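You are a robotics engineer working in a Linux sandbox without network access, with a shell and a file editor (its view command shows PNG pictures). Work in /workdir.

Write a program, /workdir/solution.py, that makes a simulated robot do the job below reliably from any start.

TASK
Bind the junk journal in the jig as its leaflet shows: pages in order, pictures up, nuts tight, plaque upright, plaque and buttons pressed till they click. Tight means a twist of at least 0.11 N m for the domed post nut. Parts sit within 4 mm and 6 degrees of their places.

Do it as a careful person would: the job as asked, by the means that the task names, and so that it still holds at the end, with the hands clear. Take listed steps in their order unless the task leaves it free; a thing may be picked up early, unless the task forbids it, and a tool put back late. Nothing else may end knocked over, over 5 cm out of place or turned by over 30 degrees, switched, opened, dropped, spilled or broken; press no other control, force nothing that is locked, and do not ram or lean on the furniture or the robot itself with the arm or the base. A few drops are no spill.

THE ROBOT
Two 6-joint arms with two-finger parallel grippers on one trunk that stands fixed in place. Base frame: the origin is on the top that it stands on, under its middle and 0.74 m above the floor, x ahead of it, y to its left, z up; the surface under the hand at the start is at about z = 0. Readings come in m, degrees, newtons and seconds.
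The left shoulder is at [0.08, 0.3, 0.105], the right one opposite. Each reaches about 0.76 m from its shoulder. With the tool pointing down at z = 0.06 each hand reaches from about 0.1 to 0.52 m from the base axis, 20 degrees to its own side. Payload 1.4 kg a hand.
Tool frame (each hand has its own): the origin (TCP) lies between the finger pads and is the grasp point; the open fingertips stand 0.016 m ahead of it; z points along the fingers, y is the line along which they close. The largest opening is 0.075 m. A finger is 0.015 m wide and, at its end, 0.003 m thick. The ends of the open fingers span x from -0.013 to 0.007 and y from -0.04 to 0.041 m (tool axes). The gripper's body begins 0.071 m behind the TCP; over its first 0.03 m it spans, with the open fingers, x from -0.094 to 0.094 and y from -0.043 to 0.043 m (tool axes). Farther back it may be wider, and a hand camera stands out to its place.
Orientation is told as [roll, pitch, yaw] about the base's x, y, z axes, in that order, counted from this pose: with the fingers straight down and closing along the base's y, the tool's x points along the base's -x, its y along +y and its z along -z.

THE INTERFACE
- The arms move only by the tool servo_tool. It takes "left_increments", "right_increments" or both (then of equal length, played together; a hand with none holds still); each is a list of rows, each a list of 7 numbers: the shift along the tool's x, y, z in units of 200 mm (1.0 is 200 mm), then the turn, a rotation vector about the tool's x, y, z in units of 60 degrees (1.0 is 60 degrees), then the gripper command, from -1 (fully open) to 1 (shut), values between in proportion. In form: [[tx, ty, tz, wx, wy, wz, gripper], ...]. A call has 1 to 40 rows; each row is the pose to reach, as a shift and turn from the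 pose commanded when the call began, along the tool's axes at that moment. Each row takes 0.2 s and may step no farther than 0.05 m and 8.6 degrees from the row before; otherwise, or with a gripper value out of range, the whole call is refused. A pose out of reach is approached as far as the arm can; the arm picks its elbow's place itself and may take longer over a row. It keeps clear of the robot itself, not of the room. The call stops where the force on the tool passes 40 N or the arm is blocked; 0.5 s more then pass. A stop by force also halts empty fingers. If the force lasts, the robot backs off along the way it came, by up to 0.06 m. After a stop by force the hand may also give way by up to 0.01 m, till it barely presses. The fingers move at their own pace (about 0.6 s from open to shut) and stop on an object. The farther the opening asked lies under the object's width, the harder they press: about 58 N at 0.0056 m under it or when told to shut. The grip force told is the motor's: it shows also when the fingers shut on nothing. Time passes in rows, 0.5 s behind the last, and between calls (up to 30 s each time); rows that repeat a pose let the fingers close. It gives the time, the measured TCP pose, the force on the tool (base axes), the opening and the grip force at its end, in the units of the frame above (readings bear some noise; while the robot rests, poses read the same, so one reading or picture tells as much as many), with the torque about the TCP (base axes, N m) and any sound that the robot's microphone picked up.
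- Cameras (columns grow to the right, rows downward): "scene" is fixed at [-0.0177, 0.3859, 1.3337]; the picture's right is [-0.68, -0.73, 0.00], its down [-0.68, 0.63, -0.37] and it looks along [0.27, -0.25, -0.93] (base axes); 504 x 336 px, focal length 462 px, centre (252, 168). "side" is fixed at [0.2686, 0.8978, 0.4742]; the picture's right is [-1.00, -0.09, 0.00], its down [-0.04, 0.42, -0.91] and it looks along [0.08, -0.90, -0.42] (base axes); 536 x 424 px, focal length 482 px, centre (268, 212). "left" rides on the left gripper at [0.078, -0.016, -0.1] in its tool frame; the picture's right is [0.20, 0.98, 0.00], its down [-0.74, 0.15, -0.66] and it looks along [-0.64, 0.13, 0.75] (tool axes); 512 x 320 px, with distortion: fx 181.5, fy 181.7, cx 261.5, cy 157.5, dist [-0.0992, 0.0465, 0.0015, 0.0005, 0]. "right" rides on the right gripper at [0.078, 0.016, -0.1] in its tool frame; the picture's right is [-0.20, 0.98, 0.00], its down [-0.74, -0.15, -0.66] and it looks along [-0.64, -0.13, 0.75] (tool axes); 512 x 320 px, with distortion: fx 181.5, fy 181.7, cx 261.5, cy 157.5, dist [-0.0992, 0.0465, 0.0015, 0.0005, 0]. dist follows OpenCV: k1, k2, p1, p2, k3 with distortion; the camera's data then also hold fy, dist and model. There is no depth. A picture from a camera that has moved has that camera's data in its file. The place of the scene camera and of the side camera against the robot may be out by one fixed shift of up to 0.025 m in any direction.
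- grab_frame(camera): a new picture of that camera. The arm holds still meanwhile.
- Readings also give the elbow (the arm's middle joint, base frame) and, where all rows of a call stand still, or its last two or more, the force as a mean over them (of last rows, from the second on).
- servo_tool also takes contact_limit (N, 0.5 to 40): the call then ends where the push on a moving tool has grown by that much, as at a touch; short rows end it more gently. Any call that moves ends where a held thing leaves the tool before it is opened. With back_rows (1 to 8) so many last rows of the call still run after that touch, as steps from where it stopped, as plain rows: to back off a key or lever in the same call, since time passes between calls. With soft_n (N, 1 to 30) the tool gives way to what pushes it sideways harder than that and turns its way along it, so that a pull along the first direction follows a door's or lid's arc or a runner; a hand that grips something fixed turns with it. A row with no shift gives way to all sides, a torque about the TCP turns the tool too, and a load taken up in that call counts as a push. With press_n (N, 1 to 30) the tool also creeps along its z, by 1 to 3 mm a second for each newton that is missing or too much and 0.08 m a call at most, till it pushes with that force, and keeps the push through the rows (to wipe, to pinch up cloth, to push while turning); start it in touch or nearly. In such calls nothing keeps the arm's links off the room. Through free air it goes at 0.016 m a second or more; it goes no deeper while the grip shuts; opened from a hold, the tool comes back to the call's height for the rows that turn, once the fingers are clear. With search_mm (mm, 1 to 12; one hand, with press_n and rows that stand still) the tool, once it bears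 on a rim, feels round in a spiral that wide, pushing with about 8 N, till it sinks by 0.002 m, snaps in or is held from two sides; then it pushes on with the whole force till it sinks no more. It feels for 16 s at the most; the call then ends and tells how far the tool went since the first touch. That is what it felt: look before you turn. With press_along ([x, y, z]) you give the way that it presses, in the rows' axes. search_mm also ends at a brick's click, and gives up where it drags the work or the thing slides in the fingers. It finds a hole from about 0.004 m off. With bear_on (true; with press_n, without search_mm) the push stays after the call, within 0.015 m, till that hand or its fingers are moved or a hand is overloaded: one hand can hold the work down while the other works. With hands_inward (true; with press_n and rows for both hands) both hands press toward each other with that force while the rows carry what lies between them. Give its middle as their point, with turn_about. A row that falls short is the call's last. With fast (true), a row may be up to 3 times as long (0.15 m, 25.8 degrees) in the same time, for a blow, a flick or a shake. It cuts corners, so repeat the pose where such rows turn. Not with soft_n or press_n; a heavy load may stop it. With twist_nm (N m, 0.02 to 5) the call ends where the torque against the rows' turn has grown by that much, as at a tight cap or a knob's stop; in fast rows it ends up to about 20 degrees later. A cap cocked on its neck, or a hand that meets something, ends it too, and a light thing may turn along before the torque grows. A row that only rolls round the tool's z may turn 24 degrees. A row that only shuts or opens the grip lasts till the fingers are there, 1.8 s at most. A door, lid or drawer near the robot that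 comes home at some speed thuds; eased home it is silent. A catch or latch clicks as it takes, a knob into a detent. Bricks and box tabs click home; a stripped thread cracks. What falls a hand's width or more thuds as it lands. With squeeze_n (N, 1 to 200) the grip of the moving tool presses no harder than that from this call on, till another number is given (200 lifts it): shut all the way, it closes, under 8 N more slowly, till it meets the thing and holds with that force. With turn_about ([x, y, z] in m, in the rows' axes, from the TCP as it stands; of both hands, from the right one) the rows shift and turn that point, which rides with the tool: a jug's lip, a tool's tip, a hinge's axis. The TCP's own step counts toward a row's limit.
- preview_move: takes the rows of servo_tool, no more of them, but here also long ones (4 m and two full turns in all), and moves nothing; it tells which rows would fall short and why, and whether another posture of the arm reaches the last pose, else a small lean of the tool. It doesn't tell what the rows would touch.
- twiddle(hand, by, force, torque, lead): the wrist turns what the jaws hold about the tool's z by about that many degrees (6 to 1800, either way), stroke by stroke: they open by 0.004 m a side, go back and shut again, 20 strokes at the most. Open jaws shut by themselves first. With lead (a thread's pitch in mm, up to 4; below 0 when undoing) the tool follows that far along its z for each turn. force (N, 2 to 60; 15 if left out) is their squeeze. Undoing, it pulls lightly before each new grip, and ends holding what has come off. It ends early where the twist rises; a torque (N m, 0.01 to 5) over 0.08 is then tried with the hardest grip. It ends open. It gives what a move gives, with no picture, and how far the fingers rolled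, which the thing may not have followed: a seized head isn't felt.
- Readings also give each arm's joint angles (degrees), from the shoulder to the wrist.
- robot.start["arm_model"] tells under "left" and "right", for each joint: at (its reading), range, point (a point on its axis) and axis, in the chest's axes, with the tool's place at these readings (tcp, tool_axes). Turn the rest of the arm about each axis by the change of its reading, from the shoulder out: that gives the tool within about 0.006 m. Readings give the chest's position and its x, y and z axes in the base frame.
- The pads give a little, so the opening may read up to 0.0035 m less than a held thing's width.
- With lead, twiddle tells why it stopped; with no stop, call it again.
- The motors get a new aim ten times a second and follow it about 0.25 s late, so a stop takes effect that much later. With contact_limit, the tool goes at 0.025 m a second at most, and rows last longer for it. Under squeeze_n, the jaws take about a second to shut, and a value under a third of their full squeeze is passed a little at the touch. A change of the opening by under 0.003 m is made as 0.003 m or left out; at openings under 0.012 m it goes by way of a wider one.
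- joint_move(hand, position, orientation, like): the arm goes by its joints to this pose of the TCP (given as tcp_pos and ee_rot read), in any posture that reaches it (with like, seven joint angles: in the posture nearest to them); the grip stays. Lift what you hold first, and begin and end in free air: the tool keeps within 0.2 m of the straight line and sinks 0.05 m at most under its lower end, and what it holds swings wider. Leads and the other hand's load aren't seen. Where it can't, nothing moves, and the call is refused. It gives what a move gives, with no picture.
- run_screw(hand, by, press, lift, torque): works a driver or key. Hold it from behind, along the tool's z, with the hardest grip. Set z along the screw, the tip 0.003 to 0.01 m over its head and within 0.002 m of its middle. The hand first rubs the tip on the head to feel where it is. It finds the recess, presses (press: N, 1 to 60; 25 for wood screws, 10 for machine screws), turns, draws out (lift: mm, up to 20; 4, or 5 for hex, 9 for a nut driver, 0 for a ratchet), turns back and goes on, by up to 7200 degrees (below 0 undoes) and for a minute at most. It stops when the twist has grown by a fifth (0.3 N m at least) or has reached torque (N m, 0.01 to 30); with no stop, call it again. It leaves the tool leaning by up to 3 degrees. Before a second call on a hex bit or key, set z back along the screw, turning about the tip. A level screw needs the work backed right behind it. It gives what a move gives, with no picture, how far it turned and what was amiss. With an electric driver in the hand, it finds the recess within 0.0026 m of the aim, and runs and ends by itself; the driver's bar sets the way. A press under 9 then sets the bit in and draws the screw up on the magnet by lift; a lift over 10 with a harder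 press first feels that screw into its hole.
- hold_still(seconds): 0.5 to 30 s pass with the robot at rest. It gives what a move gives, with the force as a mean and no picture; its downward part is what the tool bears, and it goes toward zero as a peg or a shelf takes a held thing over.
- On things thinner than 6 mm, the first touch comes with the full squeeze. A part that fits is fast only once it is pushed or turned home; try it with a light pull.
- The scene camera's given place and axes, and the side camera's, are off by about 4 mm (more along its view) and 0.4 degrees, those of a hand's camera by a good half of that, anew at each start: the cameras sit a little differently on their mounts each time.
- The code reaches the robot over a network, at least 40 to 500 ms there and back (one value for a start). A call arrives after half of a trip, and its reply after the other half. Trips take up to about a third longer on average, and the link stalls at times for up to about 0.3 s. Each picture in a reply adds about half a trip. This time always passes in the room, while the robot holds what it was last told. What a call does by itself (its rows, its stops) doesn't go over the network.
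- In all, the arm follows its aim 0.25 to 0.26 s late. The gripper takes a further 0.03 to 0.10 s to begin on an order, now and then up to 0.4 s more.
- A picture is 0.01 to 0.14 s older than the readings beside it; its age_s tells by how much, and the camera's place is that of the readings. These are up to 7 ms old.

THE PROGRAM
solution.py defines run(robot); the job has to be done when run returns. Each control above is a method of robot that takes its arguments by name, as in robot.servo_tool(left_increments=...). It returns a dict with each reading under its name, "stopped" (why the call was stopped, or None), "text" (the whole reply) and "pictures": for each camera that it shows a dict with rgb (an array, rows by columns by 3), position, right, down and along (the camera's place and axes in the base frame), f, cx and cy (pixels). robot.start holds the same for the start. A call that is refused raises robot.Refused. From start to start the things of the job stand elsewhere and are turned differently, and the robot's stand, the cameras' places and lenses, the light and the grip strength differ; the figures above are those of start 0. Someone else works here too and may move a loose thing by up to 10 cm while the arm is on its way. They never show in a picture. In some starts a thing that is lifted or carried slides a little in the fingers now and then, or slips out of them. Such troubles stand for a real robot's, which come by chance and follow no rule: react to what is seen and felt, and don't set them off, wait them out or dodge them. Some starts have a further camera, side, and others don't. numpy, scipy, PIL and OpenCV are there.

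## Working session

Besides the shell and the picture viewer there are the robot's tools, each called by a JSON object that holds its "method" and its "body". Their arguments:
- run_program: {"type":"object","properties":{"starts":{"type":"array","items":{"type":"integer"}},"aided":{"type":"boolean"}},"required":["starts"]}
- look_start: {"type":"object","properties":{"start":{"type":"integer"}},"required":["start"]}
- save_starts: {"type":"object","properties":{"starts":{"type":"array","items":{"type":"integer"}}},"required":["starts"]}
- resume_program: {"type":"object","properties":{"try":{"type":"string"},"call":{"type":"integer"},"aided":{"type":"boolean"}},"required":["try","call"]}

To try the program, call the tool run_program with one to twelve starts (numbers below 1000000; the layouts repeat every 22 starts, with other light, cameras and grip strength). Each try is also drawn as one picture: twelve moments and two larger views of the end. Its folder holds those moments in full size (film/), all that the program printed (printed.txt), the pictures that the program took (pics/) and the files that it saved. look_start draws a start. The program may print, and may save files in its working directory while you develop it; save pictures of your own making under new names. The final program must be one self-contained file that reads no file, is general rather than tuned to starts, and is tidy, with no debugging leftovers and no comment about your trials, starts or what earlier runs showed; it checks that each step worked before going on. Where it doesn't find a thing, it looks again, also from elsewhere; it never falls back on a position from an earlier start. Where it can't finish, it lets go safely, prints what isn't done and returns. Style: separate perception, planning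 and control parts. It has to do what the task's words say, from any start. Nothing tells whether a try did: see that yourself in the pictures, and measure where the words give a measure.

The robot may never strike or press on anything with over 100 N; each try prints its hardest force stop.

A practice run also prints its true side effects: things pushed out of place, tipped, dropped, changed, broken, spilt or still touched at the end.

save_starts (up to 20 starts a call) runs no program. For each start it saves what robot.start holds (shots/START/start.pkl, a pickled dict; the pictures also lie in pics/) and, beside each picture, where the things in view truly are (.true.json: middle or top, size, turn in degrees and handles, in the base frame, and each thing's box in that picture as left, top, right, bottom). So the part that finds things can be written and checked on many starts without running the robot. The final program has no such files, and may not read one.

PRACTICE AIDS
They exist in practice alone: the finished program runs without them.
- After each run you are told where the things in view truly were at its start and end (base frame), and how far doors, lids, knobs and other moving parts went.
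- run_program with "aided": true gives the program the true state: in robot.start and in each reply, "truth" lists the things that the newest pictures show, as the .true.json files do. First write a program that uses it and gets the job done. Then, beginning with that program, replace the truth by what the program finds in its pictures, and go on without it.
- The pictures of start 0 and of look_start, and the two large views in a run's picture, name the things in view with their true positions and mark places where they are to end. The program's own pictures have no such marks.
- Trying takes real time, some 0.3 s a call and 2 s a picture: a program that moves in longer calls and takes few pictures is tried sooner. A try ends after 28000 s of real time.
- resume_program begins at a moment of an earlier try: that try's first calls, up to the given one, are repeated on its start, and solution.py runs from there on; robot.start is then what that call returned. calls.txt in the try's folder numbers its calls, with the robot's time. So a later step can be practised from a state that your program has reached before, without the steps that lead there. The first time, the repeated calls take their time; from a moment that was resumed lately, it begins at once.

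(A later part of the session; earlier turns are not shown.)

```bash
cd /workdir; wc -l src/*.py; cat src/a_geometry.py
```

```text
  259 src/a_geometry.py
  402 src/b_vision.py
   90 src/c_things.py
  141 src/d_planning.py
  245 src/e_plans.py
 1137 total
import itertools
from typing import NamedTuple

import cv2
import numpy as np
from scipy import ndimage
from scipy.optimize import least_squares
from scipy.spatial.transform import Rotation

# =============================================================================
# Geometry
# =============================================================================

X, Y, Z = np.eye(3)
HANDS = ("left", "right")


class Trouble(Exception):
    """A step did not work."""


def other(hand):
    return "right" if hand == "left" else "left"


def norm(v):
    return float(np.linalg.norm(v))


def unit(v):
    v = np.asarray(v, float)
    return v / np.linalg.norm(v, axis=-1, keepdims=True)


def rotation(vector):
    return cv2.Rodrigues(np.asarray(vector, float))[0]


def rotation_vector(R):
    return Rotation.from_matrix(R).as_rotvec()


def turn(axis, degrees):
    return rotation(unit(axis) * np.radians(degrees))


def turns(axis, degrees):
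    """Stack of rotations about the coordinate axis 0, 1 or 2."""
    a = np.radians(degrees)
    i, j = (axis + 1) % 3, (axis + 2) % 3
    R = np.zeros(np.shape(a) + (3, 3))
    R[..., axis, axis] = 1
    R[..., i, i] = R[..., j, j] = np.cos(a)
    R[..., j, i] = np.sin(a)
    R[..., i, j] = -R[..., j, i]
    return R


def pose(position=(0, 0, 0), R=None):
    """Homogeneous transform, or a stack of them."""
    position = np.asarray(position, float)
    R = np.eye(3) if R is None else R
    T = np.zeros(np.broadcast_shapes(position.shape[:-1], R.shape[:-2]) + (4, 4))
    T[..., :3, :3], T[..., :3, 3], T[..., 3, 3] = R, position, 1
    return T


def inverse(T):
    Rt = np.swapaxes(T[..., :3, :3], -1, -2)
    return pose(-(Rt @ T[..., :3, 3:])[..., 0], Rt)


def apply(T, points):
    return np.asarray(points, float) @ T[:3, :3].T + T[:3, 3]


def shifted(T, vector):
    """T moved along the base axes."""
    return pose(vector) @ T


def nudge(step):
    """Small motion from a shift (m) and a rotation vector (rad)."""
    return pose(step[:3], rotation(step[3:]))


def difference(A, B):
    """Shift and rotation vector that lead from A to B, in A's axes."""
    D = inverse(A) @ B
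    return np.r_[D[:3, 3], rotation_vector(D[:3, :3])]


def apart(A, B):
    """Distance (m) and angle (degrees) between two poses."""
    d = difference(A, B)
    return norm(d[:3]), float(np.degrees(norm(d[3:])))


def yaw_of(T):
    return float(np.degrees(np.arctan2(T[1, 0], T[0, 0])))


def flat_pose(position, yaw):
    return pose(position, turn(Z, yaw))


def wrap(degrees, period=360.0):
    return (degrees + period / 2) % period - period / 2


# =============================================================================
# The arms
# =============================================================================

TOOL_DOWN = np.diag([-1.0, 1.0, -1.0])
JOINT_RANGE = np.array([[-148, 173], [-88, 118], [2, 175], [-88, 88], [2, 178], [-118, 118]], float)
MIRROR = {"left": -1, "right": 1}
UPPER_ARM = 0.264
FOREARM = np.array([0.245, 0.0, 0.06])
WRIST_LINK = 0.074
WRIST_TO_TCP = np.array([0.044, 0.0, 0.1662])
FLANGE = np.array([[0, 0, 1.0], [0, 1, 0], [-1, 0, 0]])
FINGER_REACH = 0.016
MAX_OPENING = 0.075


def arm_base(hand):
    return np.array([0.06, -0.3 * MIRROR[hand], 0.105])


def link_poses(hand, q):
    """Poses of upper arm, forearm, wrist link and tool for joint angles (..., 6)."""
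    q, s = np.asarray(q, float), MIRROR[hand]
    swing = turns(2, s * q[..., 0])
    upper = pose(arm_base(hand) + 0.02 * swing[..., 0], swing @ turns(1, q[..., 1]))
    fore = upper @ pose([0, 0, UPPER_ARM], turns(1, q[..., 2] - 90))
    wrist = fore @ pose(FOREARM, turns(1, q[..., 3]))
    roll = turns(2, -s * (q[..., 4] - 90)) @ turns(0, s * q[..., 5]) @ FLANGE
    return upper, fore, wrist, wrist @ pose([WRIST_LINK, 0, 0], roll) @ pose(WRIST_TO_TCP)


def forward(hand, q):
    return link_poses(hand, q)[3]


def joint_axes(hand, q):
    """Direction of each joint's axis and a point on it, both (..., 6, 3)."""
    s = MIRROR[hand]
    upper, fore, wrist, tool = link_poses(hand, q)
    centre = tool[..., :3, 3] - tool[..., :3, :3] @ WRIST_TO_TCP
    level = upper[..., :3, 1]
    axes = [0 * level + s * Z, level, level, level, -s * wrist[..., :3, 2], s * tool[..., :3, 2]]
    points = [0 * level + arm_base(hand), upper[..., :3, 3], fore[..., :3, 3], wrist[..., :3, 3], centre, centre]
    return np.stack(axes, -2), np.stack(points, -2)


def jacobian(hand, q, point=None):
    """Shift of a point on the tool (m) and its turn (rad), in base axes, per degree of each joint."""
    axes, points = joint_axes(hand, q)
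    point = forward(hand, q)[:3, 3] if point is None else point
    return np.radians(np.c_[np.cross(axes, point - points), axes].T)


def weight_torques(hand, q):
    """Torque (N m) that the arm's own weight puts on each joint."""
    upper, fore, wrist, tool = link_poses(hand, q)
    axes, points = joint_axes(hand, q)
    torques = np.zeros(np.shape(q))
    for T, centre, mass, joints in ((upper, (0, 0, 0.13), 1.5, 2), (fore, (0.12, 0, 0.055), 1.0, 3),
                                    (wrist, (0.06, 0, 0.05), 0.5, 4), (tool, (-0.044, 0, -0.16), 0.4, 5),
                                    (tool, (-0.03, 0, -0.09), 0.6, 6)):
        lever = (T[..., :3, :3] @ centre + T[..., :3, 3])[..., None, :] - points
        torques[..., :joints] += (np.cross(lever, -9.81 * mass * Z) * axes).sum(-1)[..., :joints]
    return torques


def joints_for(hand, T):
    """Joint angles (..., 6) that give the tool pose T; NaN where it is too far."""
    s, R = MIRROR[hand], T[..., :3, :3]
    w = T[..., :3, 3] - R @ WRIST_TO_TCP - arm_base(hand)
    swing = np.degrees(np.arctan2(w[..., 1], w[..., 0]))
    M = turns(2, -swing) @ R @ FLANGE.T
    pitch = np.arctan2(-M[..., 2, 0], M[..., 0, 0])
    yaw = np.degrees(np.arcsin(np.clip(M[..., 1, 0], -1, 1)))
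    roll = np.degrees(np.arctan2(-M[..., 1, 2], M[..., 1, 1]))
    r = np.hypot(w[..., 0], w[..., 1]) - 0.02 - WRIST_LINK * np.cos(pitch)
    h = w[..., 2] + WRIST_LINK * np.sin(pitch)
    fore = norm(FOREARM)
    cosine = (r * r + h * h - UPPER_ARM ** 2 - fore ** 2) / (2 * UPPER_ARM * fore)
    bend = np.arccos(np.where(np.abs(cosine) < 1, cosine, np.nan))
    lean = np.degrees(np.arctan2(r, h) - np.arctan2(fore * np.sin(bend), UPPER_ARM + fore * np.cos(bend)))
    elbow = np.degrees(bend + np.arctan2(FOREARM[2], FOREARM[0]))
    flex = wrap(np.degrees(pitch) - lean - elbow + 90)
    return np.stack([s * swing, lean, elbow, flex, 90 - s * yaw, s * roll], -1)


def joint_room(q):
    """Degrees left to the nearest joint stop or to the stretched elbow."""
    low = np.maximum(JOINT_RANGE[:, 0], [-180, -180, 20, -180, -180, -180])
    return np.nan_to_num(np.minimum(q - low, JOINT_RANGE[:, 1] - q).min(-1), nan=-99.0)


def joints_read(hand, reply):
    """Joint angles from a reply, made finer with the tool's pose as it reads."""
    q = np.delete(np.array(reply[hand + "_joint angles"], float), 2)
    T = forward(hand, q)
    R = Rotation.from_euler("xyz", reply[hand + "_ee_rot"], degrees=True).as_matrix() @ TOOL_DOWN
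    weights = np.repeat([1000, 57.3], 3)
    error = weights * np.r_[reply[hand + "_tcp_pos"] - T[:3, 3], rotation_vector(R @ T[:3, :3].T)]
    A = weights[:, None] * jacobian(hand, q)
    return q + np.linalg.solve(A.T @ A + np.eye(6), A.T @ error)


class ArmModel:
    """How an arm truly stands at its readings, learnt from the places where its camera is found to be."""

    DOUBT = np.array([[0.012, 0.012, 0.004, 0.007, 0.017, 0.009],  # pose of the arm's foot
                      [1.0, 0.6, 0.6, 2.0, 1.5, 2.0],  # zero of each joint
                      [0.0, 0.05, 0.12, 0.3, 0.2, 0.2],  # give per N m
                      [0.0, 0.15, 0.1, 0.15, 0.15, 0.15],  # play that the weight takes up
                      [0.003, 0.003, 0.003, 0.006, 0.006, 0.006]])  # seat of the camera

    def __init__(self, hand, told_mount):
        self.hand, self.told_mount, self.sightings = hand, told_mount, []
        self.use(np.zeros(self.DOUBT.size))

    def use(self, x):
        self.x = x
        foot, self.zero, self.give, self.play, seat = x.reshape(self.DOUBT.shape) * self.DOUBT
        self.foot = pose(arm_base(self.hand)) @ nudge(foot) @ pose(-arm_base(self.hand))
        self.mount = self.told_mount @ nudge(seat)

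    def bend(self, q):
        torques = weight_torques(self.hand, q)
        return self.zero + self.give * torques + self.play * np.tanh(torques / 0.05)

    def links(self, q):
        return [self.foot @ T for T in link_poses(self.hand, q + self.bend(q))]

    def tool(self, q):
        return self.links(q)[3]

    def joints(self, T):
        """The readings at which the tool truly stands at T."""
        true = joints_for(self.hand, inverse(self.foot) @ T)
        return true - self.bend(true - self.zero)

    def learn(self, q, camera, landmark):
        """Takes in that at readings q the camera stood so, as measured on a landmark with the given pose."""
        self.sightings.append((q, inverse(camera) @ landmark, inverse(landmark)))
        readings, seen, back = (np.array(part) for part in zip(*self.sightings))

        def misses(x):
            self.use(x)
            D = back @ self.tool(readings) @ self.mount @ seen
            miss = np.c_[D[:, :3, 3] / 0.0007, rotation_vector(D[:, :3, :3]) / 0.005].ravel()
            return np.r_[miss / (1 + (miss / 2) ** 2) ** 0.25, x]

        self.use(least_squares(misses, self.x, method="lm", xtol=1e-4, ftol=1e-5).x)
```

```bash
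cd /workdir; cat src/b_vision.py
```

```text
# =============================================================================
# Perception: pictures, shapes, and fitting a shape to its edges
# =============================================================================

UNKNOWN = (np.nan, np.nan, np.nan)


def tones(rgb):
    """Log brightness, warmth and greenness of colours; shadows change only the first."""
    r, g, b = np.moveaxis(np.log(np.asarray(rgb, np.float32) + 12), -1, 0)
    return np.stack([(r + g + b) / 3, r - b, 1.5 * (g - (r + b) / 2)], -1)


def sample(image, uv):
    """Bilinear samples of an image at pixel positions (..., 2)."""
    flat = np.asarray(uv, np.float32).reshape(-1, 2)
    count = len(flat)
    grid = np.resize(flat, (count // 512 + 1, 512, 2))
    out = cv2.remap(image, grid, None, cv2.INTER_LINEAR, borderMode=cv2.BORDER_REPLICATE)
    return out.reshape((-1,) + image.shape[2:])[:count].reshape(np.shape(uv)[:-1] + image.shape[2:])


def told_pose(picture):
    axes = np.stack([picture["right"], picture["down"], picture["along"]], 1)
    return pose(picture["position"], Rotation.from_matrix(axes).as_matrix())


class View:
    """One picture, its lens, the camera's pose T, and how far off the robot's own parts hide things in it."""

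    def __init__(self, picture, T, robot_balls):
        self.rgb = np.ascontiguousarray(picture["rgb"], np.float32)
        self.tones = tones(cv2.GaussianBlur(self.rgb, (0, 0), 0.6))
        self.f = np.array([picture["f"], picture.get("fy", picture["f"])], float)
        self.centre = np.array([picture["cx"], picture["cy"]], float)
        self.lens = np.array(picture.get("dist", np.zeros(5)), float)
        self.size = np.array(self.rgb.shape[1::-1])
        self.T = T
        u, v = np.meshgrid(*(np.arange(1, n + 2, 3) for n in self.size))
        along = self.rays(np.stack([u, v], -1)) @ (robot_balls[:, :3] - self.eye).T
        inside = robot_balls[:, 3] ** 2 - ((robot_balls[:, :3] - self.eye) ** 2).sum(1) + along ** 2
        entry = along - np.sqrt(np.maximum(inside, 0))
        self.robot_depth = np.where((inside > 0) & (entry > 0.012), entry, 9.0).min(1).reshape(u.shape)

    @property
    def eye(self):
        return self.T[:3, 3]

    def project(self, points):
        d = (np.asarray(points, float) - self.eye) @ self.T[:3, :3]
        depth = np.maximum(d[..., 2], 1e-3)
        x, y = np.clip(d[..., 0] / depth, -3, 3), np.clip(d[..., 1] / depth, -3, 3)
        k1, k2, p1, p2, k3 = self.lens
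        r2 = x * x + y * y
        gain = 1 + r2 * (k1 + r2 * (k2 + r2 * k3))
        return np.stack([x * gain + 2 * p1 * x * y + p2 * (r2 + 2 * x * x),
                         y * gain + p1 * (r2 + 2 * y * y) + 2 * p2 * x * y], -1) * self.f + self.centre

    def rays(self, uv):
        K = np.array([[self.f[0], 0, self.centre[0]], [0, self.f[1], self.centre[1]], [0, 0, 1]])
        xy = cv2.undistortPointsIter(np.asarray(uv, float).reshape(-1, 1, 2), K, self.lens, None, None,
                                     (cv2.TERM_CRITERIA_COUNT, 20, 0))[:, 0]
        return unit(np.c_[xy, np.ones(len(xy))] @ self.T[:3, :3].T)

    def on_level(self, uv, height):
        rays = self.rays(uv)
        return self.eye + rays * ((height - self.eye[2]) / rays[:, 2])[:, None]

    def open_at(self, uv, distance, border=3):
        """Whether something that far off would be seen at these pixels."""
        cell = np.clip(uv, 0, self.size - 1).astype(int) // 3
        within = ((uv >= border) & (uv <= self.size - 1 - border)).all(-1)
        return within & (self.robot_depth[cell[..., 1], cell[..., 0]] > distance + 0.004)

    def shows(self, points, border=3):
        return self.open_at(self.project(points), np.linalg.norm(points - self.eye, axis=-1), border)

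    def plan(self, T, half, step):
        """The picture as seen square on to the x-y plane of T: rows along x, columns along y."""
        x, y = (np.arange(-round(h / step), round(h / step) + 1) * step for h in half)
        points = apply(T, np.stack(np.broadcast_arrays(x[:, None], y[None], 0.0), -1))
        return sample(self.rgb, self.project(points)), self.shows(points, 1), points


class Block:
    """A box of one colour; `top` is the colour of its +z face where that differs."""

    rim = False

    def __init__(self, centre, size, colour, top=None, R=None, edges=True):
        self.T, self.half = pose(centre, R), np.asarray(size, float) / 2
        self.tones, self.edges = tones([colour, top or colour]), edges

    def outline(self, eye, spacing):
        points, tangents = [], []
        for a in range(3):
            count = int(2 * self.half[a] / spacing)
            b, c = (a + 1) % 3, (a + 2) % 3
            for sb in (-1, 1):
                for sc in (-1, 1):
                    if count and (sb * eye[b] > self.half[b] or sc * eye[c] > self.half[c]):
                        p = np.zeros((count, 3))
                        p[:, a] = ((np.arange(count) + 0.5) / count * 2 - 1) * self.half[a]
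                        p[:, b], p[:, c] = sb * self.half[b], sc * self.half[c]
                        points.append(p)
                        tangents.append(np.tile(np.eye(3)[a], (count, 1)))
        return points, tangents

    def hit(self, eye, rays):
        """Where rays from the eye enter, in ray lengths, and whether that is on the top."""
        with np.errstate(divide="ignore", invalid="ignore"):
            a, b = (-self.half - eye) / rays, (self.half - eye) / rays
        near, far = np.minimum(a, b), np.maximum(a, b)
        entry = near.max(1)
        return np.where((entry < far.min(1)) & (entry > 0), entry, np.inf), (near[:, 2] >= entry) & (eye[2] > 0)


class Card(Block):
    """A thin sheet whose cut edge is a light line."""

    rim = True

    def outline(self, eye, spacing):
        points, tangents = [], []
        for a in (0, 1):
            count = int(2 * self.half[a] / spacing) + 1
            for side in (-1, 1):
                p = np.zeros((count, 3))
                p[:, a] = ((np.arange(count) + 0.5) / count * 2 - 1) * self.half[a]
                p[:, 1 - a] = side * self.half[1 - a]
                p[:, 2] = 0 if side * eye[1 - a] > self.half[1 - a] else np.sign(eye[2]) * self.half[2]
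                points.append(p)
                tangents.append(np.tile(np.eye(3)[a], (count, 1)))
        return points, tangents


class Wedge(Block):
    """A box whose top rises along x by `slope`; `size` gives its height in the middle."""

    def __init__(self, centre, size, slope, colour):
        super().__init__(centre, size, colour)
        self.slope = slope

    def outline(self, eye, spacing):
        points, tangents = super().outline(eye - Z * self.slope * eye[0], spacing)
        for p, t in zip(points, tangents):
            share = (p[:, 2] / self.half[2] + 1) / 2
            p[:, 2] += share * self.slope * p[:, 0]
            t[:, 2] += share * self.slope * t[:, 0]
        return points, tangents

    def hit(self, eye, rays):
        shear = np.eye(3) - self.slope * np.outer(Z, X)
        deep = Block((0, 0, 0), 2 * self.half + Z, UNKNOWN)
        entry, top = deep.hit(shear @ eye + Z / 2, rays @ shear.T)
        above = eye[2] + np.where(np.isfinite(entry), entry, 0) * rays[:, 2] > -self.half[2]
        return np.where(above, entry, np.inf), top


class Round(Block):
    """An upright cylinder."""

    def __init__(self, centre, diameter, height, colour, top=None, edges=True):
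        super().__init__(centre, (diameter, diameter, height), colour, top, edges=edges)

    def outline(self, eye, spacing):
        r, h = self.half[0], self.half[2]
        a = np.linspace(0, 2 * np.pi, max(12, int(2 * np.pi * r / spacing)), endpoint=False)
        ring = np.stack([np.cos(a), np.sin(a), 0 * a], 1)
        levels = (-h, h) if h > 3e-4 else (h,)
        points, tangents = [r * ring + z * Z for z in levels], [np.cross(Z, ring)] * len(levels)
        count, reach = int(2 * h / spacing), np.hypot(eye[0], eye[1])
        if count and reach > 2 * r:
            for side in (-1, 1):
                b = np.arctan2(eye[1], eye[0]) + side * np.arccos(r / reach)
                z = ((np.arange(count) + 0.5) / count * 2 - 1) * h
                points.append(r * np.array([np.cos(b), np.sin(b), 0]) + z[:, None] * Z)
                tangents.append(np.tile(Z, (count, 1)))
        return points, tangents

    def hit(self, eye, rays):
        a, b = (rays[:, :2] ** 2).sum(1), rays[:, :2] @ eye[:2]
        with np.errstate(divide="ignore", invalid="ignore"):
            root = np.sqrt(b * b - a * (eye[:2] @ eye[:2] - self.half[0] ** 2))
            low, high = (-self.half[2] - eye[2]) / rays[:, 2], (self.half[2] - eye[2]) / rays[:, 2]
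            cap = np.minimum(low, high)
            entry, leave = np.maximum((-b - root) / a, cap), np.minimum((-b + root) / a, np.maximum(low, high))
        return np.where((entry < leave) & (entry > 0), entry, np.inf), (cap >= entry) & (eye[2] > 0)


def cast(eye, points, things, behind):
    """Tones met by the rays from the eye through the points, and how far along; things are (pose, solids)."""
    reach, seen = np.full(len(points), np.inf), np.tile(tones(behind), (len(points), 1))
    for T, solids in things:
        for solid in solids:
            into = inverse(T @ solid.T)
            t, top = solid.hit(apply(into, eye), (points - eye) @ into[:3, :3].T)
            nearer = t < reach
            reach[nearer], seen[nearer] = t[nearer], solid.tones[top[nearer].astype(int)]
    return seen, reach


class Edges:
    """The edges of a shape that one view should show, with the change of tone expected across each."""

    def __init__(self, view, shape, T, around=(), behind=UNKNOWN, pixels=3.0, hidden_too=False):
        spacing = pixels * norm(T[:3, 3] - view.eye) / view.f[0]
        points, tangents, owner, rim = [np.zeros((0, 3))], [np.zeros((0, 3))], [], []
        for n, solid in enumerate(shape):
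            if solid.edges:
                for p, t in zip(*solid.outline(apply(inverse(T @ solid.T), view.eye), spacing)):
                    points.append(apply(solid.T, p))
                    tangents.append(t @ solid.T[:3, :3].T)
                    owner += [n] * len(p)
                    rim += [solid.rim and p[0, 2] == 0] * len(p)
        local, rim = np.vstack(points), np.array(rim, bool)
        points, tangents = apply(T, local), np.vstack(tangents) @ T[:3, :3].T
        rays = points - view.eye
        distance = np.linalg.norm(rays, axis=1)
        across = unit(np.cross(tangents, rays) + 1e-12) * distance[:, None] / view.f[0]
        side = np.where(rim, 1.5, 0.7)[:, None] * across
        seen, reach = cast(view.eye, np.vstack([points - side, points + side, points]), [(T, shape), *around], behind)
        (before, after, _), reach = np.split(seen, 3), np.split(reach, 3)[2]
        change = after - before
        plain = (np.abs(change).max(1) < 0.02) | (np.isnan(before[:, 0]) & np.isnan(after[:, 0]))
        keep = (reach > np.where(rim, 0.98, 0.996)) & (rim | ~plain) & (hidden_too | view.shows(points))
        uv = view.project(points)
        along = unit(view.project(points + 1e-4 * tangents) - uv + 1e-12)
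        normal = np.stack([-along[:, 1], along[:, 0]], 1)
        normal *= np.sign(((view.project(points + across) - uv) * normal).sum(1, keepdims=True))
        self.view, self.local, self.normal, self.rim = view, local[keep], normal[keep], rim[keep]
        self.change = np.where(plain[:, None], 0, change)[keep].astype(np.float32)
        self.owner, self.distance = np.array(owner, int)[keep], distance[keep]

    def __len__(self):
        return len(self.local)

    def likeness(self, change):
        """How well measured changes of tone (points, trials, 3) suit the expected ones: 0 to about 1."""
        expected = self.change[:, None]
        size = np.sqrt((change ** 2).sum(-1)) + 1e-6
        wanted = np.sqrt((expected ** 2).sum(-1)) + 1e-6
        cosine = np.maximum((change * expected).sum(-1) / (size * wanted), 0)
        known = cosine ** 2 * size / (size + np.minimum(0.25 * wanted, 0.2))
        return np.where(np.isnan(wanted), 0.8 * size / (size + 0.12), known)

    def rim_likeness(self, before, middle, after):
        """The same for a light line, from the brightness on it and on its two sides."""
        rise = np.maximum(middle - np.maximum(before, after), 0) * self.rim[:, None]
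        return rise / (rise + 0.07)

    def scores(self, uv, image, width):
        """Likeness at pixel positions (points, trials, 2); hidden ones count as middling."""
        step = width * self.normal[:, None]
        like = self.likeness(sample(image, uv + step) - sample(image, uv - step))
        if self.rim.any():
            like = np.maximum(like, self.rim_likeness(*(sample(image, uv + k * step)[..., 0] for k in (-1.5, 0, 1.5))))
        return np.where(self.view.open_at(uv, self.distance[:, None], 0), like, 0.15)

    def measure(self, uv, reach):
        """Offset along the normal to the best edge within reach, and its likeness."""
        t = np.arange(-reach - 2.5, reach + 2.51, 0.5)
        along = self.normal[:, ::-1] * [1, -1]
        line = uv[:, None] + t[:, None] * self.normal[:, None]
        colours = sum(sample(self.view.rgb, line + k * along[:, None]) for k in (-1, 0, 1)) / 3
        shade, t = tones(colours), t[4:-4]
        step = best_peak(t, np.linalg.norm(colours[:, 6:-2] - colours[:, 2:-6], axis=-1),
                         self.likeness(shade[:, 6:-2] - shade[:, 2:-6]))
        light = shade[..., 0]
        line = best_peak(t, colours[:, 4:-4].sum(-1), self.rim_likeness(light[:, :-8], light[:, 4:-4], light[:, 8:]))
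        return np.where(line[1] > 0.6 * step[1], [line[0], np.maximum(line[1], step[1])], step)


def best_peak(t, strength, likeness):
    """Per row: place and likeness of the peak of strength that suits best, near ones preferred."""
    peak = (strength[:, 1:-1] >= strength[:, :-2]) & (strength[:, 1:-1] >= strength[:, 2:])
    best = 1 + np.argmax(likeness[:, 1:-1] * peak * np.exp(-0.5 * (t[1:-1] / t[-1]) ** 2), axis=1)
    rows = np.arange(len(strength))
    a, b, c = (strength[rows, best + k] for k in (-1, 0, 1))
    fine = np.clip((a - c) / np.minimum(2 * (a - 2 * b + c), -1e-6), -0.5, 0.5)
    return t[best] + 0.5 * fine, likeness[rows, best] * peak[rows, best - 1]


def freedoms(shift, degrees, axes=None, pivot=(0, 0, 0)):
    """Expected errors of a pose, as rows of shift and turn: along and about `axes`, turning about `pivot`."""
    axes = np.eye(3) if axes is None else axes
    shifts = [np.r_[s * a, 0, 0, 0] for s, a in zip(np.broadcast_to(shift, 3), axes.T) if s]
    spins = [np.radians(d) * np.r_[np.cross(pivot, a), a] for d, a in zip(np.broadcast_to(degrees, 3), axes.T) if d]
    return np.array(shifts + spins).reshape(-1, 6)


def camera_freedoms(view, T, shift, degrees):
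    """The same for an object at T, as they come from a doubt about the camera's pose."""
    return freedoms(shift, degrees, pivot=apply(inverse(T), view.eye))


class Fit:
    """Fits the pose of a shape to one or more views. `loose` holds the expected errors of the guess."""

    def __init__(self, views, shape, guess, loose, around=(), behind=UNKNOWN):
        self.views, self.shape, self.guess, self.loose = views, shape, guess, loose
        self.around, self.behind = around, behind
        self.x = np.zeros(len(loose))
        self.edges, self.likeness, self.offsets = [], np.zeros(0), np.zeros(0)
        self.information = np.zeros((len(loose), len(loose)))

    @property
    def T(self):
        return self.guess @ nudge(self.x @ self.loose)

    def find_edges(self, pixels):
        found = [Edges(view, self.shape, self.T, self.around, self.behind, pixels) for view in self.views]
        self.edges = [edges for edges in found if len(edges)]

    def pixels(self, edges):
        """Pixel positions of the edge points and their derivatives (points, 2, freedoms)."""
        T = self.T
        moves = self.loose[:, None, :3] + np.cross(self.loose[:, None, 3:], edges.local)
        uv = edges.view.project(apply(T, edges.local))
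        return uv, np.moveaxis(edges.view.project(apply(T, edges.local + 0.01 * moves)) - uv, 0, -1) / 0.01

    def search(self, tries=1500, keep=6, pixels=6.0):
        """Looks widely for the pose, from blurred to sharp, and then refines it."""
        self.find_edges(pixels)
        if not self.edges:
            return self
        rng = np.random.default_rng(0)
        linear = [self.pixels(edges) for edges in self.edges]
        slopes = np.vstack([np.einsum("nik,ni->nk", J, e.normal) for (_, J), e in zip(linear, self.edges)])
        stiffness = slopes.T @ slopes / len(slopes)
        seeds, spread = self.x[None], np.eye(len(self.x))
        for width in (4.0, 3.0, 2.0, 1.4, 1.0):
            if width > 1.5 and np.trace(stiffness) < width ** 2:
                continue
            trials = seeds[np.arange(tries) % len(seeds)]
            trials[len(seeds):] += rng.normal(size=(tries - len(seeds), len(self.x))) @ spread.T
            score = sum(e.scores((uv[..., None] + J @ (trials - self.x).T).transpose(0, 2, 1).astype(np.float32),
                                 cv2.GaussianBlur(e.view.tones, (0, 0), 0.4 * width), width).sum(0)
                        for (uv, J), e in zip(linear, self.edges)) / len(slopes) - 0.003 * (trials ** 2).sum(1)
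            order, seeds = np.argsort(-score)[:200], []
            for x in trials[order]:
                if len(seeds) < keep and all((x - s) @ stiffness @ (x - s) > width ** 2 for s in seeds):
                    seeds.append(x)
            seeds, tries = np.array(seeds), max(tries * 2 // 3, 400)
            spread = np.linalg.cholesky(np.linalg.inv(2 * np.eye(len(self.x)) + stiffness * len(self.x) / width ** 2))
        results = []
        for x in seeds[:3]:
            self.x = x.copy()
            self.refine((2.5, 1.5), pixels)
            results.append((self.match - 0.003 * self.x @ self.x, self.x))
        self.x = max(results, key=lambda result: result[0])[1]
        return self.refine((1.5, 1.5))

    def refine(self, reaches=(4, 3, 2, 1.5, 1.5), pixels=3.0):
        """Draws the shape onto the nearest suitable edges."""
        for n, reach in enumerate(reaches):
            if n % 3 == 0:
                self.find_edges(pixels)
            if not self.edges:
                self.likeness = self.offsets = np.zeros(0)
                return self
            parts = []
            for edges in self.edges:
                uv, J = self.pixels(edges)
                parts.append((np.einsum("nik,ni->nk", J, edges.normal), *edges.measure(uv, reach)))
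            slopes, offsets, self.likeness = (np.concatenate(part) for part in zip(*parts))
            step = np.zeros(len(self.x))
            for scale in (0.6 * reach, 0.4 * reach, 0.3 * reach, 0.3 * reach):
                weight = pixels / 3 * self.likeness ** 2 / (1 + ((offsets - slopes @ step) / scale) ** 2) ** 2
                self.information = slopes.T @ (weight[:, None] * slopes)
                step = np.linalg.solve(self.information + np.eye(len(step)), slopes.T @ (weight * offsets) - self.x)
            self.x, self.offsets = self.x + step, offsets - slopes @ step
        return self

    @property
    def support(self):
        """Per edge point: how well the picture bears it out."""
        return self.likeness * np.exp(-0.5 * (self.offsets / 0.7) ** 2)

    @property
    def match(self):
        return float(self.support.sum() / (len(self.offsets) + 3))


def scan(view, shape, area, yaws, behind, pixels, count=4):
    """The likeliest places of a shape that stands on the table within area ((x0, x1), (y0, y1))."""
    tile, found = 0.15, []
    image = cv2.GaussianBlur(view.tones, (0, 0), 1.0)
    for x, y, yaw in itertools.product(*(np.arange(low + tile / 2, high + tile / 2, tile) for low, high in area), yaws):
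        T = flat_pose((x, y, 0), yaw)
        if (T[:3, 3] - view.eye) @ view.T[:3, 2] < 0.1 or np.abs(view.project(T[:3, 3]) / view.size - 0.5).max() > 0.7:
            continue
        edges = Edges(view, shape, T, behind=behind, pixels=pixels, hidden_too=True)
        steps = np.arange(-tile / 2, tile / 2, max(2.2 * norm(T[:3, 3] - view.eye) / view.f[0], 0.005))
        shifts = np.array([(a, b, 0) for a in steps for b in steps])
        score = edges.scores(view.project(apply(T, edges.local)[:, None] + shifts), image, 2.0).mean(0)
        found += [(score[k], shifted(T, shifts[k])) for k in np.argsort(-score)[:3]]
    places = []
    for _, T in sorted(found, key=lambda item: -item[0]):
        if len(places) < count and all(apart(T, seen)[0] > 0.018 for seen in places):
            places.append(T)
    return places
```

```bash
cd /workdir; cat src/c_things.py src/d_planning.py
```

```text
# =============================================================================
# Perception: the things of the job
# =============================================================================

TABLE, WOOD, DARK_WOOD, BRASS = (185, 175, 158), (185, 130, 80), (80, 55, 45), (150, 110, 45)
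LEDGER, MAROON = (190, 175, 130), (60, 22, 28)

JIG_SIZE = np.array([0.1628, 0.1226, 0.04])
COVER_SIZE = np.array([0.142, 0.102, 0.004])
PAGE_SIZE = np.array([0.136, 0.096, 0.001])
LINING, POST_TOP, POST_DIAMETER = 0.044, 0.071, 0.0045
HOLES = np.array([[-0.04, 0.038, 0.0], [0.04, 0.038, 0.0]])

SHEETS = {"ledger": LEDGER, "green": (30, 95, 55), "yellow": (200, 170, 45), "blue": (50, 70, 110),
          "purple": (75, 40, 125), "pink": (205, 140, 160), "red": (135, 25, 30), "cover": (75, 24, 34)}
LEAFLET_ORDER = ["blue", "ledger", "red", "green", "ledger", "pink", "ledger", "yellow", "purple", "ledger", "cover"]
SLOTS = ["ledger"] * 4 + ["green", "yellow", "blue", "purple", "pink", "red", "cover"]
SLOT_PITCH, SLOT_RISE, LEAN = 0.0254, 0.004, 6.0
RACK_SIZE = np.array([0.286, 0.116, 0.045])


def sheet_size(name):
    return COVER_SIZE if name == "cover" else PAGE_SIZE


def sheet_solid(name, T=np.eye(4), shade=1.0):
    """A page or the front cover: x runs to its top, y to its holes, z out of its picture."""
    kind = Block if name == "cover" else Card
    return kind(T[:3, 3], sheet_size(name), tuple(shade * c for c in SHEETS[name]), R=T[:3, :3])


def sheet_corners(name):
    return np.array(list(itertools.product((-1, 0, 1), (-1, 1), (0,)))) * sheet_size(name) / 2


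def stack_top(laid):
    return LINING + sum(sheet_size(name)[2] for name in laid)


def jig_shape(laid=()):
    """The jig with the back cover, its posts, and the sheets that lie on it."""
    fences = [((0, 0.0554), (0.12, 0.0086)), ((0, -0.0554), (0.12, 0.0086)),
              ((0.0754, 0), (0.0086, 0.08)), ((-0.0754, 0), (0.0086, 0.08))]
    top = stack_top(laid)
    shape = [Block((0, 0, JIG_SIZE[2] / 2), JIG_SIZE, WOOD), Block((0, 0, LINING - 0.002), COVER_SIZE, MAROON, LEDGER)]
    shape += [Block((*at, 0.042), (*size, 0.004), DARK_WOOD) for at, size in fences]
    shape += [Round((x, y, (POST_TOP + top) / 2), POST_DIAMETER, POST_TOP - top, BRASS) for x, y, _ in HOLES]
    if laid:
        size = (*sheet_size(laid[-1])[:2], top - LINING)
        shape.append(Block((0, 0, (top + LINING) / 2), size, LEDGER, SHEETS[laid[-1]], edges=False))
    return shape


def slot_pose(slot, lean=LEAN):
    """Where a sheet stands in the rack's frame."""
    foot = pose(((slot - 5) * SLOT_PITCH, 0, 0.006 + slot * SLOT_RISE), turn(Y, lean - 90))
    return foot @ pose(X * sheet_size(SLOTS[slot])[0] / 2)


def rack_shape(leans):
    """The rack with the sheets that are left in it; `leans` maps their slots to their lean."""
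    wedge = Wedge((0, 0, RACK_SIZE[2] / 2), RACK_SIZE, SLOT_RISE / SLOT_PITCH, (85, 52, 38))
    return [wedge] + [sheet_solid(SLOTS[slot], slot_pose(slot, lean), 0.7) for slot, lean in leans.items()]


def find_on_table(view, shape, area, yaws, pixels):
    """The best fit of a shape that stands somewhere in the area, or None."""
    loose = freedoms((0.008, 0.008, 0.003), (0, 0, 3))
    fits = [Fit([view], shape, T, loose, behind=TABLE).search(300) for T in scan(view, shape, area, yaws, TABLE, pixels)]
    return max(fits, key=lambda fit: fit.support.sum(), default=None)


def level(T, height=0.0):
    """The pose set level at that height."""
    return flat_pose((T[0, 3], T[1, 3], height), yaw_of(T))


class Bench:
    """What is known of the things on the table."""

    def __init__(self, jig):
        self.jig, self.rack = jig, None
        self.leans = dict.fromkeys(range(len(SLOTS)), LEAN)
        self.laid = []

    def sheet_in(self, slot):
        return self.rack @ slot_pose(slot, self.leans[slot])

    def solids(self):
        return [(self.jig, jig_shape(self.laid))] + ([] if self.rack is None else [(self.rack, rack_shape(self.leans))])
# =============================================================================
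# Planning: collision model and paths
# =============================================================================

FINGER_BALLS = np.array([
    [0.000, 0.000, 0.011, 0.005], [-0.007, 0.000, 0.010, 0.005], [0.001, 0.000, -0.003, 0.006],
    [-0.014, 0.000, -0.004, 0.006], [0.000, 0.001, -0.017, 0.007], [-0.023, 0.001, -0.015, 0.007],
    [-0.002, 0.004, -0.032, 0.009], [-0.020, 0.004, -0.032, 0.009], [-0.038, 0.003, -0.029, 0.009],
    [-0.058, 0.006, -0.043, 0.011], [-0.006, 0.011, -0.051, 0.014], [-0.032, 0.011, -0.051, 0.014],
    [-0.083, 0.008, -0.051, 0.013]])
BODY_BALLS = np.array(
    [[x, y, -0.083, 0.019] for x in (-0.075, -0.04, -0.005) for y in (-0.024, 0.024)]
    + [[-0.044, 0, -0.11, 0.032], [-0.044, 0, -0.14, 0.031], [-0.044, 0, -0.17, 0.033], [-0.083, 0, -0.105, 0.018],
       [0.0, 0, -0.122, 0.011], [0.027, 0, -0.12, 0.011], [0.054, 0, -0.117, 0.012]])
WRIST_BALLS = np.array([[0, 0, 0, 0.04], [0.037, 0, 0.02, 0.035], [WRIST_LINK, 0, 0.068, 0.042]])
FOREARM_BALLS = np.array([[x, 0, 0.06, 0.034] for x in np.linspace(0, 0.21, 6)] + [[0, 0, 0.02, 0.05]])
UPPER_ARM_BALLS = np.array([[0, 0, z, 0.038] for z in np.linspace(0, 0.22, 6)])
NO_BALLS = np.zeros((0, 4))


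def hand_balls(hand, opening):
    """Balls (x, y, z, radius) that cover a hand, in its tool frame; the fingers come first."""
    finger = FINGER_BALLS + [0, opening / 2, 0, 0]
    camera = [[0.086, 0.016 * MIRROR[hand], -0.11, 0.019]]
    return np.vstack([finger, finger * [1, -1, 1, 1], BODY_BALLS, camera])


def placed(T, balls):
    """Balls carried by the pose or poses T."""
    centres = balls[:, :3] @ np.swapaxes(T[..., :3, :3], -1, -2) + T[..., None, :3, 3]
    return np.concatenate([centres, np.broadcast_to(balls[:, 3:], centres.shape[:-1] + (1,))], -1)


def ball_gap(a, b):
    """Least gap between two sets of balls, per leading index."""
    square = (a[..., :3] ** 2).sum(-1)[..., :, None] + (b[..., :3] ** 2).sum(-1)[..., None, :] \
        - 2 * a[..., :3] @ np.swapaxes(b[..., :3], -1, -2)
    return (np.sqrt(np.maximum(square, 0)) - a[..., :, None, 3] - b[..., None, :, 3]).min((-1, -2))


class Box:
    """An obstacle: pose of its middle and its half sizes."""

    def __init__(self, T, half):
        self.T, self.half = T, np.asarray(half, float)

    def gap(self, balls):
        d = np.abs((balls[..., :3] - self.T[:3, 3]) @ self.T[:3, :3]) - self.half
        outside = np.sqrt((np.maximum(d, 0) ** 2).sum(-1))
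        return (outside + np.minimum(d.max(-1), 0) - balls[..., 3]).min(-1)


def arm_balls(model, q, carried):
    """Balls of the hand (with its load) and wrist, of the forearm, and of the upper arm with the foot."""
    upper, fore, wrist, tool = model.links(q)
    foot = placed(model.foot, np.array([[*arm_base(model.hand)[:2], z, 0.04] for z in (0.02, 0.06)]))
    inner = placed(upper, UPPER_ARM_BALLS)
    inner = np.concatenate([inner, np.broadcast_to(foot, inner.shape[:-2] + foot.shape)], -2)
    return np.concatenate([placed(tool, carried), placed(wrist, WRIST_BALLS)], -2), placed(fore, FOREARM_BALLS), inner


class Space:
    """The room in which one arm moves: boxes, the other arm, and the arm itself."""

    def __init__(self, model, carried, boxes, other_balls=None):
        self.model, self.carried, self.boxes, self.other_balls = model, carried, boxes, other_balls

    def gaps(self, q):
        """Clearance (m) to each obstacle for postures q (n, 6), as an array (n, obstacles)."""
        outer, fore, inner = arm_balls(self.model, np.nan_to_num(q), self.carried)
        moving = np.concatenate([outer, fore, inner[..., 2:len(UPPER_ARM_BALLS), :]], -2)
        gaps = [box.gap(moving) for box in self.boxes]
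        gaps.append(ball_gap(outer, inner))
        gaps.append(ball_gap(outer[..., :len(self.carried), :], fore[..., :-3, :]))
        if self.other_balls is not None:
            gaps.append(ball_gap(moving, self.other_balls))
        return np.stack(gaps, -1)

    def clearance(self, q):
        return np.where(joint_room(q) > 0, self.gaps(q).min(-1), -1.0)

    def route(self, start, goal, margin=0.025):
        """Postures that lead from start to goal; the margin shrinks only as far as the two ends demand."""
        ends = np.array([start, goal])
        end_gaps, end_tools = self.gaps(ends) - 0.002, self.model.tool(ends)

        def free(q):
            tools = self.model.tool(q)
            need = np.full((len(q), end_gaps.shape[1]), margin)
            for gap, tool in zip(end_gaps, end_tools):
                away = np.linalg.norm(tools[:, :3, 3] - tool[:3, 3], axis=1)
                need = np.minimum(need, gap + 0.2 * np.maximum(away - 0.02, 0)[:, None])
            return (self.gaps(q) >= need).all(1)

        def leg(a, b):
            steps = int(np.abs((b - a) * [1, 1, 1, 0.7, 0.6, 0.4]).max() / 1.5) + 2
            return a + (b - a) * np.linspace(0, 1, steps)[1:, None]

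        def open_between(a, b):
            q = leg(a, b)
            return free(q[len(q) // 2::6]).all() and free(q).all()

        way = [start, goal] if open_between(start, goal) else self.grow_trees(start, goal, leg, free)
        short, i = [way[0]], 0
        while i < len(way) - 1:
            i = next(j for j in range(len(way) - 1, i, -1) if j == i + 1 or open_between(way[i], way[j]))
            short.append(way[i])
        return short

    def grow_trees(self, start, goal, leg, free):
        """Two random trees, grown from both ends till they meet."""
        rng = np.random.default_rng(0)
        trees = [([start], [-1]), ([goal], [-1])]
        low, high = JOINT_RANGE[:, 0] + [60, 30, 25, 5, 8, 4], JOINT_RANGE[:, 1] - [80, 40, 15, 3, 8, 4]

        def extend(tree, target):
            nodes, parents = tree
            near = int(np.argmin(np.linalg.norm((np.array(nodes) - target) * [1, 1, 1, 0.6, 0.5, 0.3], axis=1)))
            q = leg(nodes[near], target)
            good = free(q)
            count = len(q) if good.all() else int(np.argmin(good)) - 1
            if count > 0:
                nodes.append(q[count - 1])
                parents.append(near)
            return count > 0, count == len(q)

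        def branch(tree):
            nodes, parents = tree
            way, i = [], len(nodes) - 1
            while i >= 0:
                way.append(nodes[i])
                i = parents[i]
            return way

        for n in range(1200):
            a, b = trees[n % 2], trees[1 - n % 2]
            centre = a[0][rng.integers(len(a[0]))] if n % 3 else start + (goal - start) * rng.random()
            spread = min(8 + n / 2, 40) * np.array([0.7, 1, 1, 1, 1, 0.8])
            if extend(a, np.clip(centre + rng.normal(size=6) * spread, low, high))[0] and extend(b, a[0][-1])[1]:
                return branch(trees[0])[::-1] + branch(trees[1])[1:]
        raise Trouble(f"no free way for the {self.model.hand} arm")
```

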